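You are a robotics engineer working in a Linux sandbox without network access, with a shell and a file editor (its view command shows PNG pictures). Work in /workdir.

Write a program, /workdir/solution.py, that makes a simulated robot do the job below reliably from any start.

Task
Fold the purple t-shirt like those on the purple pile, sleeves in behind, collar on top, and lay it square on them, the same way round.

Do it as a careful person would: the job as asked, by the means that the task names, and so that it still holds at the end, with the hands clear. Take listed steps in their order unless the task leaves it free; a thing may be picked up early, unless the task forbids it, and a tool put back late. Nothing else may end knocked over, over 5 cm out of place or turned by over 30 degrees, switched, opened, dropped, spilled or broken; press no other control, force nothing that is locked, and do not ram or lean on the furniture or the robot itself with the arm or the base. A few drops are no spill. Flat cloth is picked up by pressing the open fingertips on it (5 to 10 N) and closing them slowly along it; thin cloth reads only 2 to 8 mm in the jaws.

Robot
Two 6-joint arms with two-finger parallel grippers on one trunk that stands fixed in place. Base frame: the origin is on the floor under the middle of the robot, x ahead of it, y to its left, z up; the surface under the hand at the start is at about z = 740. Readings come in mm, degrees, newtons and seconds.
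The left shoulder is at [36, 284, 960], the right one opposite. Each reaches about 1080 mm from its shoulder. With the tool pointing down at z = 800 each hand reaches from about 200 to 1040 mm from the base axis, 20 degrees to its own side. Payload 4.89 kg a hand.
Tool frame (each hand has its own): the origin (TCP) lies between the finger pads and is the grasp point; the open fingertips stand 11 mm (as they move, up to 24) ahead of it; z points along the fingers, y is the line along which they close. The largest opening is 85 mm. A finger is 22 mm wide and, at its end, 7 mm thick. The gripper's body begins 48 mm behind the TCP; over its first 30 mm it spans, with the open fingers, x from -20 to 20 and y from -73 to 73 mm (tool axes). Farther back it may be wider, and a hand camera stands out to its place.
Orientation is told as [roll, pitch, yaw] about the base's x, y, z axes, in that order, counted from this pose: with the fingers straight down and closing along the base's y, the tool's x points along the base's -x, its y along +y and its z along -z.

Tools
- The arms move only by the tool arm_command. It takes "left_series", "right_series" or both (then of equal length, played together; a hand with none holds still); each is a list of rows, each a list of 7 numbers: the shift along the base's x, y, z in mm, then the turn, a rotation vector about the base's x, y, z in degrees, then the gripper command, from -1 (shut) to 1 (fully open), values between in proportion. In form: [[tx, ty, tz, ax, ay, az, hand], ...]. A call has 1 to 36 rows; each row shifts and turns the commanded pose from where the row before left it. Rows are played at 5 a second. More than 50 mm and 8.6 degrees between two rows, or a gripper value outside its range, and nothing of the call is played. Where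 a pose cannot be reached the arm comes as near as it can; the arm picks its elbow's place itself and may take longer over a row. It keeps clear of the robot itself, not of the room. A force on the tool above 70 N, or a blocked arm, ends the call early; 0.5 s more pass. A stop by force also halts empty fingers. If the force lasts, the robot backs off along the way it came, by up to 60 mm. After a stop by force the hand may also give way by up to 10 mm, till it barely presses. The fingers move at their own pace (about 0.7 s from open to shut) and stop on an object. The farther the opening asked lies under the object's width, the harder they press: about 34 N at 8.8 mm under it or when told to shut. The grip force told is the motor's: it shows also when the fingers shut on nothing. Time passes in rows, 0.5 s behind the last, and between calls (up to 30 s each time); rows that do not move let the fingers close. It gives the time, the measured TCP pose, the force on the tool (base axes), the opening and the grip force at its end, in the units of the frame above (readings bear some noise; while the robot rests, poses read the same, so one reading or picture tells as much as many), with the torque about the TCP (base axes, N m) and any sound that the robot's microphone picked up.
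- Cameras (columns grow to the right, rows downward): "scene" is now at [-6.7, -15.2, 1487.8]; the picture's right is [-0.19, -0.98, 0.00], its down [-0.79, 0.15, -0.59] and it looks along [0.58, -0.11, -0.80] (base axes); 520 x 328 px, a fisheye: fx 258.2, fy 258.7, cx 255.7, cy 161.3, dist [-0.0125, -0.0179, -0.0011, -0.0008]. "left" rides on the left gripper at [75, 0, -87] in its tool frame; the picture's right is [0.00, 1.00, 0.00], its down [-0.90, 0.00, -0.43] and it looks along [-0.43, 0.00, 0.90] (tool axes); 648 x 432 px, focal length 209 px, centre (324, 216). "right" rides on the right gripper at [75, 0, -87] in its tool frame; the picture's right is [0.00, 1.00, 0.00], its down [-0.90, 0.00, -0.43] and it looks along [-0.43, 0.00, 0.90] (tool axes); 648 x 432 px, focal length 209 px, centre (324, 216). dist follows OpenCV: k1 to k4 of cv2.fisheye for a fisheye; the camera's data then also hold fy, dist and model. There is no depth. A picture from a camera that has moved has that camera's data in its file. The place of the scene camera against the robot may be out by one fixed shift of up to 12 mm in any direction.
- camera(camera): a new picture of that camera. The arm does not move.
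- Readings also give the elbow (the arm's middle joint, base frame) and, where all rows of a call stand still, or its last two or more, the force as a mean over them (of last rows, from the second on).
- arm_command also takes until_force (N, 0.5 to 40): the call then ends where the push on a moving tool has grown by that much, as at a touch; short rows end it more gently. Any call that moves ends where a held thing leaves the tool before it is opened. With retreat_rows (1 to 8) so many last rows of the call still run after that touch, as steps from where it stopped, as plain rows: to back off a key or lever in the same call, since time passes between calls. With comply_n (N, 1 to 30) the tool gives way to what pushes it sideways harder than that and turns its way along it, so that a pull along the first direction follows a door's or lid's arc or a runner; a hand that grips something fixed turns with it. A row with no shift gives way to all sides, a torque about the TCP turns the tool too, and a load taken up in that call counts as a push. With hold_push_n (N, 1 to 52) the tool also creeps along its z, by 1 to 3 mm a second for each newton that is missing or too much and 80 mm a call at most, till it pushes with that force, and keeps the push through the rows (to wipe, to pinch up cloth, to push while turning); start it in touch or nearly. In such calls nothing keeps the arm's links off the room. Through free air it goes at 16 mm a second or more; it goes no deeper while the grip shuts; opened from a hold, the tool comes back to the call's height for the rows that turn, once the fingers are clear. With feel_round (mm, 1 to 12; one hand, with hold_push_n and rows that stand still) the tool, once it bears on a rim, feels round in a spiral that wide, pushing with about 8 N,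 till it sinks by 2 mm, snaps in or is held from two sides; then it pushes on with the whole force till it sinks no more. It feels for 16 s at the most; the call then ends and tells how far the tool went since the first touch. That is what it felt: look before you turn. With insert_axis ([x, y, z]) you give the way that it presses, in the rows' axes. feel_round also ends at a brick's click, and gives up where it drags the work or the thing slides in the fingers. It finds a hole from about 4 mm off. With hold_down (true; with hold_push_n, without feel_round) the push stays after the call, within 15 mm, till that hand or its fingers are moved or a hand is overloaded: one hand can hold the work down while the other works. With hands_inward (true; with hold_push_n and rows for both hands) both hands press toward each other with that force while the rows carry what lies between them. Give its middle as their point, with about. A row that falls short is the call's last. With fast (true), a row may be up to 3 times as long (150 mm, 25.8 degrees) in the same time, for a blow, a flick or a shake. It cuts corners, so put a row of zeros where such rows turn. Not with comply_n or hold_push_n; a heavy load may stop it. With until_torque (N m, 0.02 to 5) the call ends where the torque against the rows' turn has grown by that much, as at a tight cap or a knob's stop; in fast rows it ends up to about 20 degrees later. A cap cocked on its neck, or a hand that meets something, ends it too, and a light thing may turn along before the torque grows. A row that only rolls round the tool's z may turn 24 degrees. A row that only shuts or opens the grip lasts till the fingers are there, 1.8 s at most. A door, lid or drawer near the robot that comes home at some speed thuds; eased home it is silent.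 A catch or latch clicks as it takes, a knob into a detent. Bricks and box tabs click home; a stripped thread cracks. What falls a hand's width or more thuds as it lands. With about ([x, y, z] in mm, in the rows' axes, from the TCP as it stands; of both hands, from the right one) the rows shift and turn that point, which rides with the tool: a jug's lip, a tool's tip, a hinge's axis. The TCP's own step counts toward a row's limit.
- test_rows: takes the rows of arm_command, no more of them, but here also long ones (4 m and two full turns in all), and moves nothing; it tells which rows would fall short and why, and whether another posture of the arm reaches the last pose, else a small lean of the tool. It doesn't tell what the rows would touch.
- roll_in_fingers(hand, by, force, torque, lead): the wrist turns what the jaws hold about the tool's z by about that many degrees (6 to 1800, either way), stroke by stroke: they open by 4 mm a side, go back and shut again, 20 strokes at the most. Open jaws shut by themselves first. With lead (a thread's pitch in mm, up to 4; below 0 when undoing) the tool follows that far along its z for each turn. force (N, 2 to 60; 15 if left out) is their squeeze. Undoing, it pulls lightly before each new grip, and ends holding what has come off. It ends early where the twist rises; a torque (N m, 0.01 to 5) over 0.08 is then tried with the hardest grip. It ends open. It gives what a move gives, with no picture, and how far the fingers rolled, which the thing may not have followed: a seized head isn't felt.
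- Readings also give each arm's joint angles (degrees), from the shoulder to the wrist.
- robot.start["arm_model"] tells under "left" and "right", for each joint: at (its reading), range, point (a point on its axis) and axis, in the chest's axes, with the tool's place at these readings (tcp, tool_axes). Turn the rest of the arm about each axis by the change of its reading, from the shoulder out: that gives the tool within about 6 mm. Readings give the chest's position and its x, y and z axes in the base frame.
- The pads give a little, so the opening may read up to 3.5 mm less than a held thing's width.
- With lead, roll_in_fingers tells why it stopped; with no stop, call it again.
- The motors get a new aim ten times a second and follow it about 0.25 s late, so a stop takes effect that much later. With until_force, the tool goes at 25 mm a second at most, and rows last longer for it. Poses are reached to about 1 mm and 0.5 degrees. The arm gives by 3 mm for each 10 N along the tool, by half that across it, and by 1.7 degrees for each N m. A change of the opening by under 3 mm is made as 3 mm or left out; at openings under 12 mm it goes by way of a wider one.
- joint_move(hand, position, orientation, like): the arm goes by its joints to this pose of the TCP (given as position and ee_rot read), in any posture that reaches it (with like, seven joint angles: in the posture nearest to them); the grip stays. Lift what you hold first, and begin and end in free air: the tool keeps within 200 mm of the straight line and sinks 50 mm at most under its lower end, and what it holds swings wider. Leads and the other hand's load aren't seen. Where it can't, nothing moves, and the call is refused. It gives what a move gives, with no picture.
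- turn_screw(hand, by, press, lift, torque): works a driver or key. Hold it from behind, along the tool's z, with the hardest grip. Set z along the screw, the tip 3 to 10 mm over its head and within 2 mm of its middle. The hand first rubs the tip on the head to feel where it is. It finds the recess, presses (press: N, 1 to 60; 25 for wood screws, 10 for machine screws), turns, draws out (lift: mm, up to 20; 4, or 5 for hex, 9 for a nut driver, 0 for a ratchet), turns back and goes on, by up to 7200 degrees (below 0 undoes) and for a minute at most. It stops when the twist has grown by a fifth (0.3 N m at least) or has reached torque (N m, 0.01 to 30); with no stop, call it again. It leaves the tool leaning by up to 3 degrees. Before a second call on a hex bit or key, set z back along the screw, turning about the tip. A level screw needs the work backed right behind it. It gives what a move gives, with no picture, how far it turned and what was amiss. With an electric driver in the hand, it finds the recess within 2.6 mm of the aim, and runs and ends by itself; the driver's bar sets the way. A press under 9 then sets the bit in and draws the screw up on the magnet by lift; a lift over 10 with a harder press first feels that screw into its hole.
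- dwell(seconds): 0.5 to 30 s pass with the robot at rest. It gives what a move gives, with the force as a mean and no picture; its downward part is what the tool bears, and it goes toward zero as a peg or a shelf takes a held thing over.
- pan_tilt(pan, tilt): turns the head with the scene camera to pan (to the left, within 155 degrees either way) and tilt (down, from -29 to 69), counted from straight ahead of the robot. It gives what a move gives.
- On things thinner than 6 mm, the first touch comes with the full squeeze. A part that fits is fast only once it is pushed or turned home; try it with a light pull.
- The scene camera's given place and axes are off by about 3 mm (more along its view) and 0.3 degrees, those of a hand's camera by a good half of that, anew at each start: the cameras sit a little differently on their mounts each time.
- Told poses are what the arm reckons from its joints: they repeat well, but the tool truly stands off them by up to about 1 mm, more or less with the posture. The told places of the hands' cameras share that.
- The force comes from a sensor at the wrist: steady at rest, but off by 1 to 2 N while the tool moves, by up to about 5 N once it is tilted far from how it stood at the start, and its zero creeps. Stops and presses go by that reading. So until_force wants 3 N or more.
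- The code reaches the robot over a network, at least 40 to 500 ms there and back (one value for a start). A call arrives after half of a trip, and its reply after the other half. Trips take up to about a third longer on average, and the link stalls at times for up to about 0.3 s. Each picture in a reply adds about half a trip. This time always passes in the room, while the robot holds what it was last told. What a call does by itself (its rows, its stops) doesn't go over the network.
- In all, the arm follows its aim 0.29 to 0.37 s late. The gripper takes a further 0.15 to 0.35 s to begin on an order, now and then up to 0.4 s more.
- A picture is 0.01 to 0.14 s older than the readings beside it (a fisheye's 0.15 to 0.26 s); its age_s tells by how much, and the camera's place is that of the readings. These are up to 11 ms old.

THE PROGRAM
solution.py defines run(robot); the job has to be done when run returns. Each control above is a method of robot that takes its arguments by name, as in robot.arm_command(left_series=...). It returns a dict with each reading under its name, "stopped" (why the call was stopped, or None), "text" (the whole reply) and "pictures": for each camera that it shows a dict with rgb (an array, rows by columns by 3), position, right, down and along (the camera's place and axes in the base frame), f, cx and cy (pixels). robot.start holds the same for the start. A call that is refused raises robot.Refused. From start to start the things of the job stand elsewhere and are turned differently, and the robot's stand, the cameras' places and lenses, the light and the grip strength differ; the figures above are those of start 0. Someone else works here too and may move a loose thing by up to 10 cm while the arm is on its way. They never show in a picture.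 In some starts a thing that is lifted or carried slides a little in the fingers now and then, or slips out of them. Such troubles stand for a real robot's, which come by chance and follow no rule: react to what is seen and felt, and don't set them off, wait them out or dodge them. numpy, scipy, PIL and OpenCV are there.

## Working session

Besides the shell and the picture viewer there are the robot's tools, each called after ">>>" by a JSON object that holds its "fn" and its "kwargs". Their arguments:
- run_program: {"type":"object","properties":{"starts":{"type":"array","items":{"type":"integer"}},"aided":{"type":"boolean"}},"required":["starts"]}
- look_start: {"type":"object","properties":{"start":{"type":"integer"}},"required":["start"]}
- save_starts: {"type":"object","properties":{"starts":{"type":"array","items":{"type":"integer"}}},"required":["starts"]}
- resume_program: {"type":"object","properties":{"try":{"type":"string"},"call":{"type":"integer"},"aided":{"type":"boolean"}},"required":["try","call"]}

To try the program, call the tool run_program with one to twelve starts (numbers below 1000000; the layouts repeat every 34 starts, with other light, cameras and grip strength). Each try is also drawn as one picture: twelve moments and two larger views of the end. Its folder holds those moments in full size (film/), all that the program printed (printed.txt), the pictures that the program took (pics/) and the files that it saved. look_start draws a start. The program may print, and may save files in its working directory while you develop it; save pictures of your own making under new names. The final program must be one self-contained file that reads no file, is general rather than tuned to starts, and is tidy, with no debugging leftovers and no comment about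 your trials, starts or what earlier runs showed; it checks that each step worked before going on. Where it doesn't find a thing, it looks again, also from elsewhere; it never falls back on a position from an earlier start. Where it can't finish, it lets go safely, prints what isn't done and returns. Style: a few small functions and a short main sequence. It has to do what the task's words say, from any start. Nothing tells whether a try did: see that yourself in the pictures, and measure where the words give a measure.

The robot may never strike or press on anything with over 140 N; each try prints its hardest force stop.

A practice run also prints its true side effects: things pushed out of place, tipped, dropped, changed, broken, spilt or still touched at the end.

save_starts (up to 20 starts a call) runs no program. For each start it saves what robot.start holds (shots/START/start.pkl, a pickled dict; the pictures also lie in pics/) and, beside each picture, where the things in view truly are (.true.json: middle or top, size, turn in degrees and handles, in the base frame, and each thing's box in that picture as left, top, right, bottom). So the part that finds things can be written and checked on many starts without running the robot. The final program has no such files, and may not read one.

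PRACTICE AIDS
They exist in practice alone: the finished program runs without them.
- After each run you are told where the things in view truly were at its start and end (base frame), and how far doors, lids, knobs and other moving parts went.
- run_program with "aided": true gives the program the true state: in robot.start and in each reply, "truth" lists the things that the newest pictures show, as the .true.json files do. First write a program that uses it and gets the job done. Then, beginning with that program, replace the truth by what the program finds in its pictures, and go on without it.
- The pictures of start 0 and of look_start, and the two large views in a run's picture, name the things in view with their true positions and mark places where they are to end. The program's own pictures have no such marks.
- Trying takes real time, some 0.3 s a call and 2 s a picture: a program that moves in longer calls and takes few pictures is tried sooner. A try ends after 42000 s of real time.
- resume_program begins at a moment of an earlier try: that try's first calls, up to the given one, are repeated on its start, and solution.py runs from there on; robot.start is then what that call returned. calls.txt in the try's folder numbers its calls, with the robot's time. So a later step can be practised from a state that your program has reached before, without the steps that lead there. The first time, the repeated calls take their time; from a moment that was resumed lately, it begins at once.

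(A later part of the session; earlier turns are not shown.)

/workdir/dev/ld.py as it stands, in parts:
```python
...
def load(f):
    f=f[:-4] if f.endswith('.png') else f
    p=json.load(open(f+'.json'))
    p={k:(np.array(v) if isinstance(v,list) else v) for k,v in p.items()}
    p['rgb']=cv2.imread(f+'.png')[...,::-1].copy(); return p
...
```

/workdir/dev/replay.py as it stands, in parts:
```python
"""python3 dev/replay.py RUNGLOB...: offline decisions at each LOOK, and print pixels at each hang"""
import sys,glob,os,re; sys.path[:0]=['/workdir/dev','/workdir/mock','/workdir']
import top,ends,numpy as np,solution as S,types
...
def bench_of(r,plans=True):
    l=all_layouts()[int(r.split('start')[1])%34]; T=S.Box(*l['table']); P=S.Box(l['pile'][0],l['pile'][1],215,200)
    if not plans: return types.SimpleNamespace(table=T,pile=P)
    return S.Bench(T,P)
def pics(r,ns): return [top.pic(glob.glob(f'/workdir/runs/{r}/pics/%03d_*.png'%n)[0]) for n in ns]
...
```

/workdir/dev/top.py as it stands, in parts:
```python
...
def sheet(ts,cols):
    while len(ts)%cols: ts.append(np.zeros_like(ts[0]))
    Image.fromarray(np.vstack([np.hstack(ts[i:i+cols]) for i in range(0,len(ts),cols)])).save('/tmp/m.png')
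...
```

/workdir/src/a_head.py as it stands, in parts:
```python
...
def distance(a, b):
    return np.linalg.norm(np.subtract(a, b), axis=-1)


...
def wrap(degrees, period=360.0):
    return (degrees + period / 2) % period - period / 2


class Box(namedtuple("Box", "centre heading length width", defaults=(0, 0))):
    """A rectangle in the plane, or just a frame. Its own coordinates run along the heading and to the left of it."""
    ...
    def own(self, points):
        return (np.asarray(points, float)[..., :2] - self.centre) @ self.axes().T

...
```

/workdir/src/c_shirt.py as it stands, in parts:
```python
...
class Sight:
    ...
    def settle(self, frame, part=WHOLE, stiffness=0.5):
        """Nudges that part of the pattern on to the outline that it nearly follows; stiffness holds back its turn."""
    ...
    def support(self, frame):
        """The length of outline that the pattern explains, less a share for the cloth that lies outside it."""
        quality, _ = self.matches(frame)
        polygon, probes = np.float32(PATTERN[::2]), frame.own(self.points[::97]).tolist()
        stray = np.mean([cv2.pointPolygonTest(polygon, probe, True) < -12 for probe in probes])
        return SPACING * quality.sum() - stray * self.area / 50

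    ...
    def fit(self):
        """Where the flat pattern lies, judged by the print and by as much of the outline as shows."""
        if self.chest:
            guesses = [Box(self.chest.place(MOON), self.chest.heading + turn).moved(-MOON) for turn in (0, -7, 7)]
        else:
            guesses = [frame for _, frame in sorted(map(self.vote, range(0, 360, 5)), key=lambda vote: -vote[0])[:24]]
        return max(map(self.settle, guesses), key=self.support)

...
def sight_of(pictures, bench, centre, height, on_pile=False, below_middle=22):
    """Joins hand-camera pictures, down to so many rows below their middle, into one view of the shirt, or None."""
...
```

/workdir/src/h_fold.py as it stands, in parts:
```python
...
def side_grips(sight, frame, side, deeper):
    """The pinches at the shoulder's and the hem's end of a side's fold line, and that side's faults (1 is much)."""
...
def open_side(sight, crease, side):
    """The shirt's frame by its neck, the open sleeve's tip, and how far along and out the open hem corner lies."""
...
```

View /tmp/m.png

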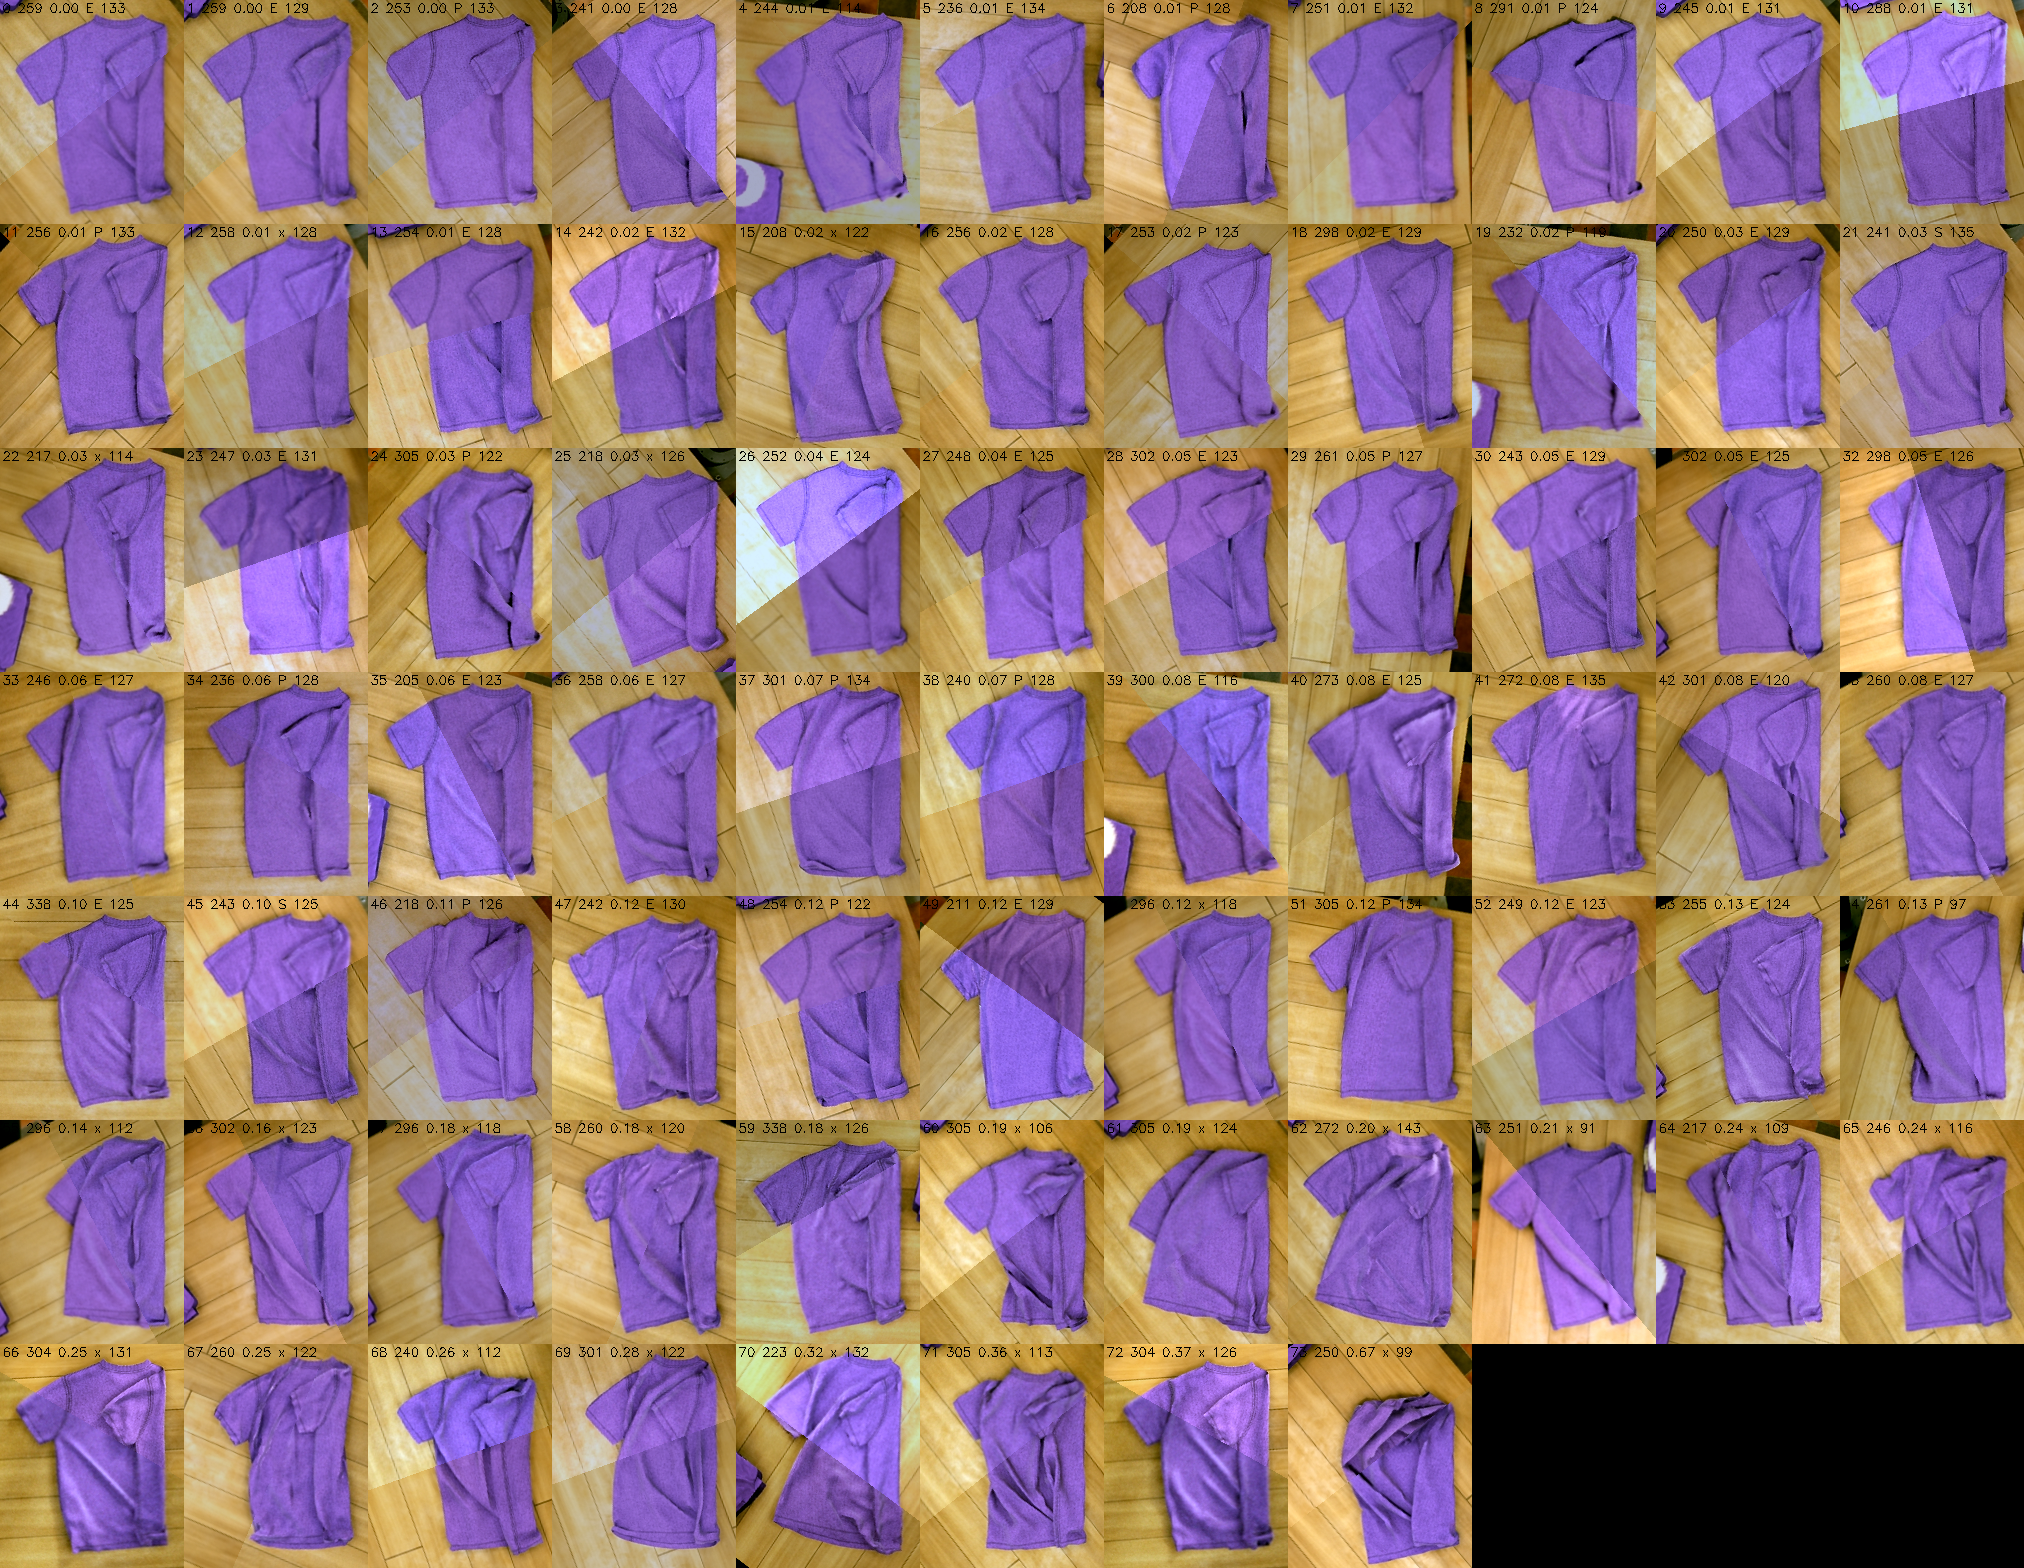

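```bash
cd /workdir; cat > /tmp/d3.py <<'EOF'
import sys,pickle,re; sys.path[:0]=['/workdir/dev','/workdir/mock','/workdir']
import top,numpy as np,cv2,solution as S
from replay import bench_of,pics
from multiprocessing import Pool
np.set_printoptions(suppress=True,precision=1,linewidth=200)
R=pickle.load(open('/tmp/dog2.pkl','rb')); R.sort(key=lambda e:e['val'])
def one(e):
    b=bench_of(e['run'],False); F=S.Box(*e['F']); side=e['side']; ps=pics(e['run'],e['before'])
    s=S.sight_of(ps,b,F.place((230,0)),4); f=s.fit()
    if not s.chest: return None
    g,faults=S.side_grips(s,f,side,0); _,of=S.side_grips(s,f,-side,0)
    neck=s.settle(f,S.NECK,20)
    out=[]; S.say=lambda *a:out.append(' '.join(map(str,a)))
    place=S.Box(*e['place']); s2=S.sight_of(pics(e['run'],e['after']),b,place.place((230,50*side)),4)
    try: S.open_side(s2,S.Box(*e['crease']),side)
    except S.Trouble: pass
    return dict(area=s.area,faults=faults,other=of,moon=neck.own(s.chest.place(S.MOON))*(1,side),turn=S.wrap(s.chest.heading-f.heading)*side,neckoff=f.own(neck.place(S.NAPE))*(1,side),sh=neck.own(g[0].spot)*(1,side),hem=f.own(g[1].spot)*(1,side),dist=S.distance(g[0].spot,g[1].spot),second=out[0][8:] if out else '',sup=s.support(f))
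X=Pool(2).map(one,R); pickle.dump(X,open('/tmp/dog3.pkl','wb')); ts=[]
for k,(e,x) in enumerate(zip(R,X)):
    (a,b),w,_,_=e['g']; v=np.ascontiguousarray(np.where(w[...,None],a[0],b[0])); m=np.median(v[a[1]],0); v=np.uint8(np.clip((v/m*(130,90,190)-(130,90,190))*1.6+(130,90,190),0,255))[:,38:].copy()
    cv2.putText(v,f"{k} {e['run'][9:]}",(2,12),0,0.42,(0,0,0),1); ts.append(v)
    t=' '.join(e['then']); tag='E' if 'END' in t else 'P' if 'packet' in t else 'S' if 'strip' in t else 'x'
    if x: print(k,e['run'][9:],tag,'%.0f'%(x['area']/1000),x['faults'],x['other'][[0,1,4]],'moon',x['moon'].round(),'t%.0f'%x['turn'],'d%.0f'%x['dist'],'|',x['second'].split('faults')[0])
top.sheet(ts,11)
EOF
rm -f /tmp/m.png; python3 /tmp/d3.py
```

```text
0 259 E 140 [0.  0.  0.4 0.9 0.  0. ] [0.1 0.  0.5] moon [304. -20.] t-1 d417 | nape [456. 105.] seam 239 hem -15 tip [348. 261.] 
1 259 E 154 [0.  0.1 0.3 0.7 0.1 0. ] [0. 0. 0.] moon [295.  16.] t0 d417 | nape [456.  91.] seam 229 hem -15 tip [354. 269.] 
2 253 P 154 [0.  0.  0.1 0.  0.2 0.1] [0.  0.6 0.9] moon [294.   0.] t-2 d417 | nape [457. 102.] seam 246 hem -7 tip [366. 257.] 
3 241 E 153 [0.  0.  0.2 0.7 0.3 0.8] [0.4 0.  7.4] moon [296.  15.] t1 d416 | nape [457.  99.] seam 223 hem -17 tip [356. 256.] 
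4 244 E 85 [0.  0.2 0.5 0.2 0.  0. ] [0.1 1.2 0. ] moon [299.  -5.] t-13 d401 | nape [460.  92.] seam 206 hem -9 tip [379. 212.] 
5 236 E 144 [0.  0.  0.6 0.8 0.  0.1] [0.  0.  0.5] moon [313. -19.] t2 d407 | nape [458. 111.] seam 239 hem -14 tip [ 338. -257.] 
6 208 P 157 [0.  0.  0.9 0.2 0.1 0. ] [0.  0.  0.6] moon [330.  -5.] t-3 d401 | nape [449. 101.] seam 249 hem -8 tip [ 356. -237.] 
7 251 E 142 [0.3 0.  2.6 3.8 0.  0. ] [0.6 0.3 0. ] moon [341. -84.] t-0 d390 | nape [463.  92.] seam 248 hem -4 tip [358. 264.] 
8 291 P 166 [0.  0.3 0.1 0.6 0.2 0. ] [0.  0.  0.4] moon [303. -12.] t-1 d417 | nape [447. 102.] seam 217 hem -18 tip [ 346. -259.] 
9 245 E 149 [0.  0.  0.5 0.4 0.  0.1] [0.6 0.  0.9] moon [305.  -9.] t1 d408 | nape [462. 100.] seam 230 hem -5 tip [351. 260.] 
10 288 E 158 [0.  0.  0.2 0.2 0.1 0.1] [0.  0.3 1.3] moon [302.  -3.] t-1 d417 | nape [464.  94.] seam 239 hem -3 tip [352. 258.] 
11 256 P 156 [0.1 0.  0.7 0.8 0.  0. ] [0.  0.  0.1] moon [298. -17.] t-3 d398 | nape [459. 101.] seam 247 hem -7 tip [ 350. -262.] 
12 258 x 153 [0.  0.  0.3 0.1 0.  0. ] [0. 0. 0.] moon [304.   3.] t1 d421 | nape [462.  84.] seam 237 hem -9 tip [354. 263.] 
13 254 E 154 [0.  0.  0.3 0.1 0.1 0. ] [0.  0.  0.3] moon [300.   1.] t2 d415 | nape [455.  93.] seam 234 hem -8 tip [349. 260.] 
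14 242 E 149 [0.  0.  0.1 0.1 0.1 0.1] [0.  0.9 0.6] moon [299.  -2.] t-1 d415 | nape [463. 104.] seam 241 hem -11 tip [343. 259.] 
15 208 x 131 [0.  0.  1.1 0.3 0.  0.3] [0.7 0.  0.6] moon [347.  -6.] t4 d392 | nape [424. 122.] seam 257 hem -32 tip [ 355. -249.] 
16 256 E 163 [0.  0.  0.1 0.1 0.4 0.1] [0.  0.7 0.6] moon [293.  -3.] t-1 d418 | nape [457.  95.] seam 235 hem -1 tip [358. 263.] 
17 253 P 166 [0.  0.3 0.6 0.8 0.  0. ] [0.  0.  0.1] moon [307. -18.] t-1 d402 | nape [442.  95.] seam 227 hem -19 tip [ 360. -262.] 
18 298 E 157 [0.  0.  0.3 0.1 0.  0.5] [0.1 0.  5. ] moon [309.  -2.] t6 d417 | nape [458.  98.] seam 231 hem -5 tip [360. 265.] 
19 232 P 66 [0.1 2.5 8.1 0.2 0.2 0.1] [0.1 2.5 0.3] moon [289.  -4.] t-4 d131 | nape [448.  92.] seam 241 hem -3 tip [407. 191.] 
20 250 E 154 [0.2 0.  0.2 0.7 0.  0. ] [0.  0.3 0. ] moon [295.  16.] t-0 d414 | nape [463.  87.] seam 246 hem -3 tip [358. 263.] 
21 241 S 130 [0.  0.  0.8 1.  0.1 0.6] [1.  1.6 4.4] moon [304. -23.] t3 d394 | nape [450. 111.] seam 238 hem -17 tip [ 343. -266.] 
22 217 x 156 [0.  0.  0.2 0.3 0.1 0. ] [0.  0.8 0.1] moon [298.   6.] t6 d404 | nape [466.  87.] seam 213 hem -7 tip [342. 164.] 
23 247 E 159 [0.  0.  0.3 0.6 0.  0.1] [0.  0.7 1.1] moon [297.  13.] t1 d407 | nape [452. 110.] seam 247 hem -5 tip [359. 255.] 
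24 305 P 116 [0.5 0.  1.  0.8 1.  0.2] [0.2 0.  0.7] moon [329.  19.] t-0 d387 | nape [445. 108.] seam 245 hem -11 tip [ 353. -221.] 
25 218 x 157 [0.  0.4 0.7 0.7 0.8 0.2] [0.  0.  1.4] moon [302. -14.] t-4 d398 | nape [433. 108.] seam 218 hem -34 tip [ 368. -240.] 
26 252 E 154 [0.  0.  0.2 0.5 0.1 0.3] [0.  0.  2.3] moon [306.  10.] t2 d411 | nape [456. 103.] seam 226 hem -6 tip [361. 252.] 
27 248 E 146 [0.  0.  0.2 0.  0.  0. ] [0.2 0.3 0. ] moon [297.   0.] t3 d406 | nape [447.  90.] seam 241 hem -14 tip [349. 256.] 
28 302 E 156 [0.  0.4 0.8 0.9 0.2 0.3] [0.  0.  3.1] moon [320.  19.] t3 d384 | nape [453.  91.] seam 223 hem -7 tip [360. 260.] 
29 261 P 121 [0.  0.  0.6 0.4 0.6 0.4] [0.  2.3 3.2] moon [319.   8.] t6 d398 | nape [448. 121.] seam 248 hem -1 tip [356. 224.] 
30 243 E 152 [0.  0.  0.3 0.9 0.2 0.2] [0.3 0.  1.4] moon [301. -19.] t4 d418 | nape [463.  99.] seam 228 hem -11 tip [344. 254.] 
31 302 E 151 [0.  0.  0.5 1.  0.2 0.1] [0.  0.  0.5] moon [301.  23.] t-1 d419 | nape [456.  92.] seam 253 hem -2 tip [356. 238.] 
32 298 E 160 [0.  0.  0.3 0.6 0.1 0.1] [0.  0.  0.8] moon [312.  14.] t5 d410 | nape [458.  94.] seam 247 hem -6 tip [362. 243.] 
33 246 E 147 [0.1 0.  0.2 1.  0.4 0.5] [0.  0.  4.8] moon [311.  22.] t-4 d408 | nape [458.  98.] seam 246 hem -8 tip [357. 242.] 
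34 236 P 168 [0.  0.  0.5 0.5 0.  0. ] [0. 0. 0.] moon [302.  11.] t-1 d416 | nape [460.  87.] seam 245 hem -1 tip [368. 259.] 
35 205 E 173 [0.  0.  0.5 0.3 0.1 0. ] [0. 0. 0.] moon [288.   6.] t1 d423 | nape [464.  95.] seam 242 hem -1 tip [354. 178.] 
36 258 E 148 [0.3 0.2 1.  0.9 0.  0. ] [0.6 0.  0.3] moon [298.  20.] t4 d381 | nape [438. 103.] seam 236 hem -10 tip [361. 261.] 
37 301 P 160 [0.3 0.  0.4 0.4 0.9 0.1] [0.  0.6 0. ] moon [291.  10.] t-2 d421 | nape [460. 103.] seam 251 hem 4 tip [356. 256.] 
38 240 P 153 [0.3 0.  0.5 0.9 0.  0.1] [0.  0.  0.4] moon [299.  21.] t1 d414 | nape [459.  89.] seam 247 hem -1 tip [356. 253.] 
39 300 E 73 [0.  0.9 7.4 0.2 0.1 0.1] [0.3 2.5 0.7] moon [304.  -4.] t2 d155 | nape [458.  91.] seam 211 hem -19 tip [402. 177.] 
40 273 E 136 [2.  0.  2.4 2.8 0.9 0.3] [2.2 0.  3.3] moon [346.  61.] t-1 d372 | nape [453.  93.] seam 225 hem -14 tip [352. 262.] 
41 272 E 157 [0.  0.  0.8 0.8 0.1 0.3] [0.  0.  2.5] moon [312. -17.] t3 d415 | nape [463. 107.] seam 250 hem -13 tip [ 351. -249.] 
42 301 E 135 [0.  0.  0.3 0.6 0.2 0.6] [0.3 0.  5.1] moon [289. -12.] t1 d414 | nape [470.  97.] seam 201 hem 14 tip [ 338. -249.] 
43 260 E 156 [0.  0.  0.6 0.9 1.  0.3] [0.  0.  1.6] moon [311.  19.] t-0 d408 | nape [462.  93.] seam 238 hem -6 tip [355. 250.] 
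44 338 E 153 [0.  0.  0.4 0.5 0.3 0.2] [0.  0.7 0.5] moon [296.  12.] t4 d395 | nape [446.  91.] seam 216 hem -16 tip [364. 269.] 
45 243 S 158 [0.  0.  0.5 0.6 0.1 0.3] [0.  0.  2.1] moon [322.  14.] t-1 d401 | nape [449. 106.] seam 238 hem -7 tip [358. 250.] 
46 218 P 154 [0.  0.  0.5 0.1 0.3 0.1] [0.2 0.1 1. ] moon [300.  -3.] t3 d405 | nape [448. 117.] seam 229 hem -1 tip [365. 247.] 
47 242 E 118 [0.9 0.  1.  0.5 0.2 0.1] [0.7 0.4 0.5] moon [335. -11.] t12 d387 | nape [441. 112.] seam 247 hem -20 tip [ 369. -254.] 
48 254 P 159 [0.  0.  0.2 0.1 0.1 0. ] [0. 0. 0.] moon [290.   1.] t0 d410 | nape [452.  89.] seam 213 hem -11 tip [345. 257.] 
49 211 E 157 [0.  0.1 0.2 0.1 0.4 0.1] [0.  0.  0.8] moon [310.  -2.] t1 d409 | nape [457. 100.] seam 242 hem -18 tip [ 344. -253.] 
50 296 x 164 [0.  0.1 0.6 1.1 0.  0. ] [0.  0.  0.2] moon [303.  25.] t0 d402 | nape [454.  83.] seam 208 hem -11 tip [358. 246.] 
51 305 P 161 [0.  0.  0.4 0.2 0.1 0.1] [0.  0.  1.9] moon [287.   5.] t-5 d427 | nape [465. 111.] seam 278 hem 4 tip [ 358. -241.] 
52 249 E 154 [0.2 0.  0.2 0.9 0.1 0.1] [0.  0.3 1.3] moon [291.  20.] t0 d415 | nape [447.  88.] seam 242 hem -8 tip [338. 253.] 
53 255 E 161 [0.  0.  0.4 0.6 1.1 0.3] [0.  0.  1.7] moon [304.  13.] t2 d405 | nape [457.  92.] seam 224 hem -8 tip [362. 256.] 
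54 261 P 160 [0.  0.  0.5 0.3 0.9 0.3] [0.  0.  1.1] moon [313.  -8.] t-4 d432 | nape [439. 145.] seam 230 hem -5 tip [ 350. -226.] 
55 296 x 146 [0.8 0.  1.  1.1 0.2 0.2] [1.1 0.3 0.3] moon [291.  23.] t-1 d425 | nape [454.  67.] seam 249 hem 17 tip [329. 225.] 
56 302 x 143 [0.  0.  0.5 0.8 0.5 0.1] [0.5 0.  0.2] moon [330. -18.] t6 d414 | nape [452. 102.] seam 225 hem 1 tip [360. 249.] 
57 296 x 147 [0.1 0.  0.6 0.2 0.  0.1] [0.6 0.  1.1] moon [290.   4.] t1 d419 | nape [467.  81.] seam 224 hem -4 tip [338. 251.] 
58 260 x 152 [0.  0.  0.8 0.3 0.9 0.5] [0.  0.  2.6] moon [328.   7.] t2 d390 | nape [428. 102.] seam 235 hem -15 tip [ 374. -224.] 
59 338 x 136 [0.  0.4 1.  0.3 0.5 0.5] [0.  0.7 4.2] moon [293.  -7.] t1 d380 | nape [442.  96.] seam 232 hem -16 tip [ 358. -266.] 
60 305 x 130 [0.  0.3 1.  0.6 0.1 0.3] [0.2 0.  3.5] moon [339. -13.] t4 d398 | nape [424. 100.] seam 206 hem 6 tip [350. 243.] 
61 305 x 154 [0.  0.1 0.6 0.2 0.  0.1] [0.  0.8 0.7] moon [282.  -4.] t-11 d423 | nape [425.  98.] seam 302 hem 25 tip [331. 224.] 
62 272 x 156 [0.  0.  0.2 0.8 1.  0.2] [0.  0.1 0.9] moon [297. -17.] t3 d399 | nape [465. 108.] seam 289 hem 15 tip [350. 257.] 
63 251 x 155 [0.  0.1 0.4 0.8 1.  0.1] [0.  0.  0.2] moon [329. -18.] t-2 d401 | nape [438. 103.] seam 214 hem -12 tip [ 339. -259.] 
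64 217 x 141 [0.  1.5 2.5 1.  0.2 0.1] [0.  0.  0.4] moon [324.  23.] t-2 d329 | nape [445. 101.] seam 233 hem 1 tip [338. 158.] 
65 246 x 155 [0.  0.  0.5 0.3 0.  0.3] [0.  0.  2.7] moon [309.   6.] t2 d406 | nape [424. 119.] seam 246 hem -10 tip [368. 215.] 
66 304 x 157 [0.  0.1 0.5 0.2 0.8 0.7] [0.  0.6 3.7] moon [295.  -5.] t0 d402 | nape [454. 100.] seam 235 hem -5 tip [358. 264.] 
67 260 x 151 [0.  0.  0.6 0.4 0.5 0.3] [0.  0.5 1.5] moon [291.  -9.] t-9 d403 | nape [461.  80.] seam 244 hem 4 tip [ 349. -250.] 
68 240 x 145 [0.  0.  0.4 0.2 0.3 0.8] [0.  0.1 4.6] moon [317.  -3.] t-0 d413 | nape [426. 108.] seam 208 hem -6 tip [371. 226.] 
69 301 x 155 [0.  0.  0.  1.2 0.8 0.1] [0.  0.6 0.9] moon [293.  26.] t-1 d417 | nape [466.  90.] seam 257 hem 14 tip [342. 233.] 
70 223 x 160 [0.  0.  0.3 0.3 0.6 0.4] [0. 0. 2.] moon [300.   8.] t2 d425 | nape [471.  93.] seam 268 hem 19 tip [349. 239.] 
71 305 x 149 [0.  0.  0.2 0.6 0.  0.1] [0.  0.  1.6] moon [313.  13.] t-3 d409 | nape [431. 112.] seam 243 hem -3 tip [390. 212.] 
72 304 x 158 [0.  0.2 0.2 0.1 1.  0.9] [0.  0.6 6. ] moon [294.   1.] t-4 d411 | nape [449.  95.] seam 237 hem -1 tip [362. 260.] 
73 250 x 122 [0.7 0.8 1.1 1.1 0.2 0.1] [0.  0.3 0.9] moon [323.  23.] t-9 d331 | nape [443. 101.] seam 213 hem -39 tip [327. 158.] 
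```

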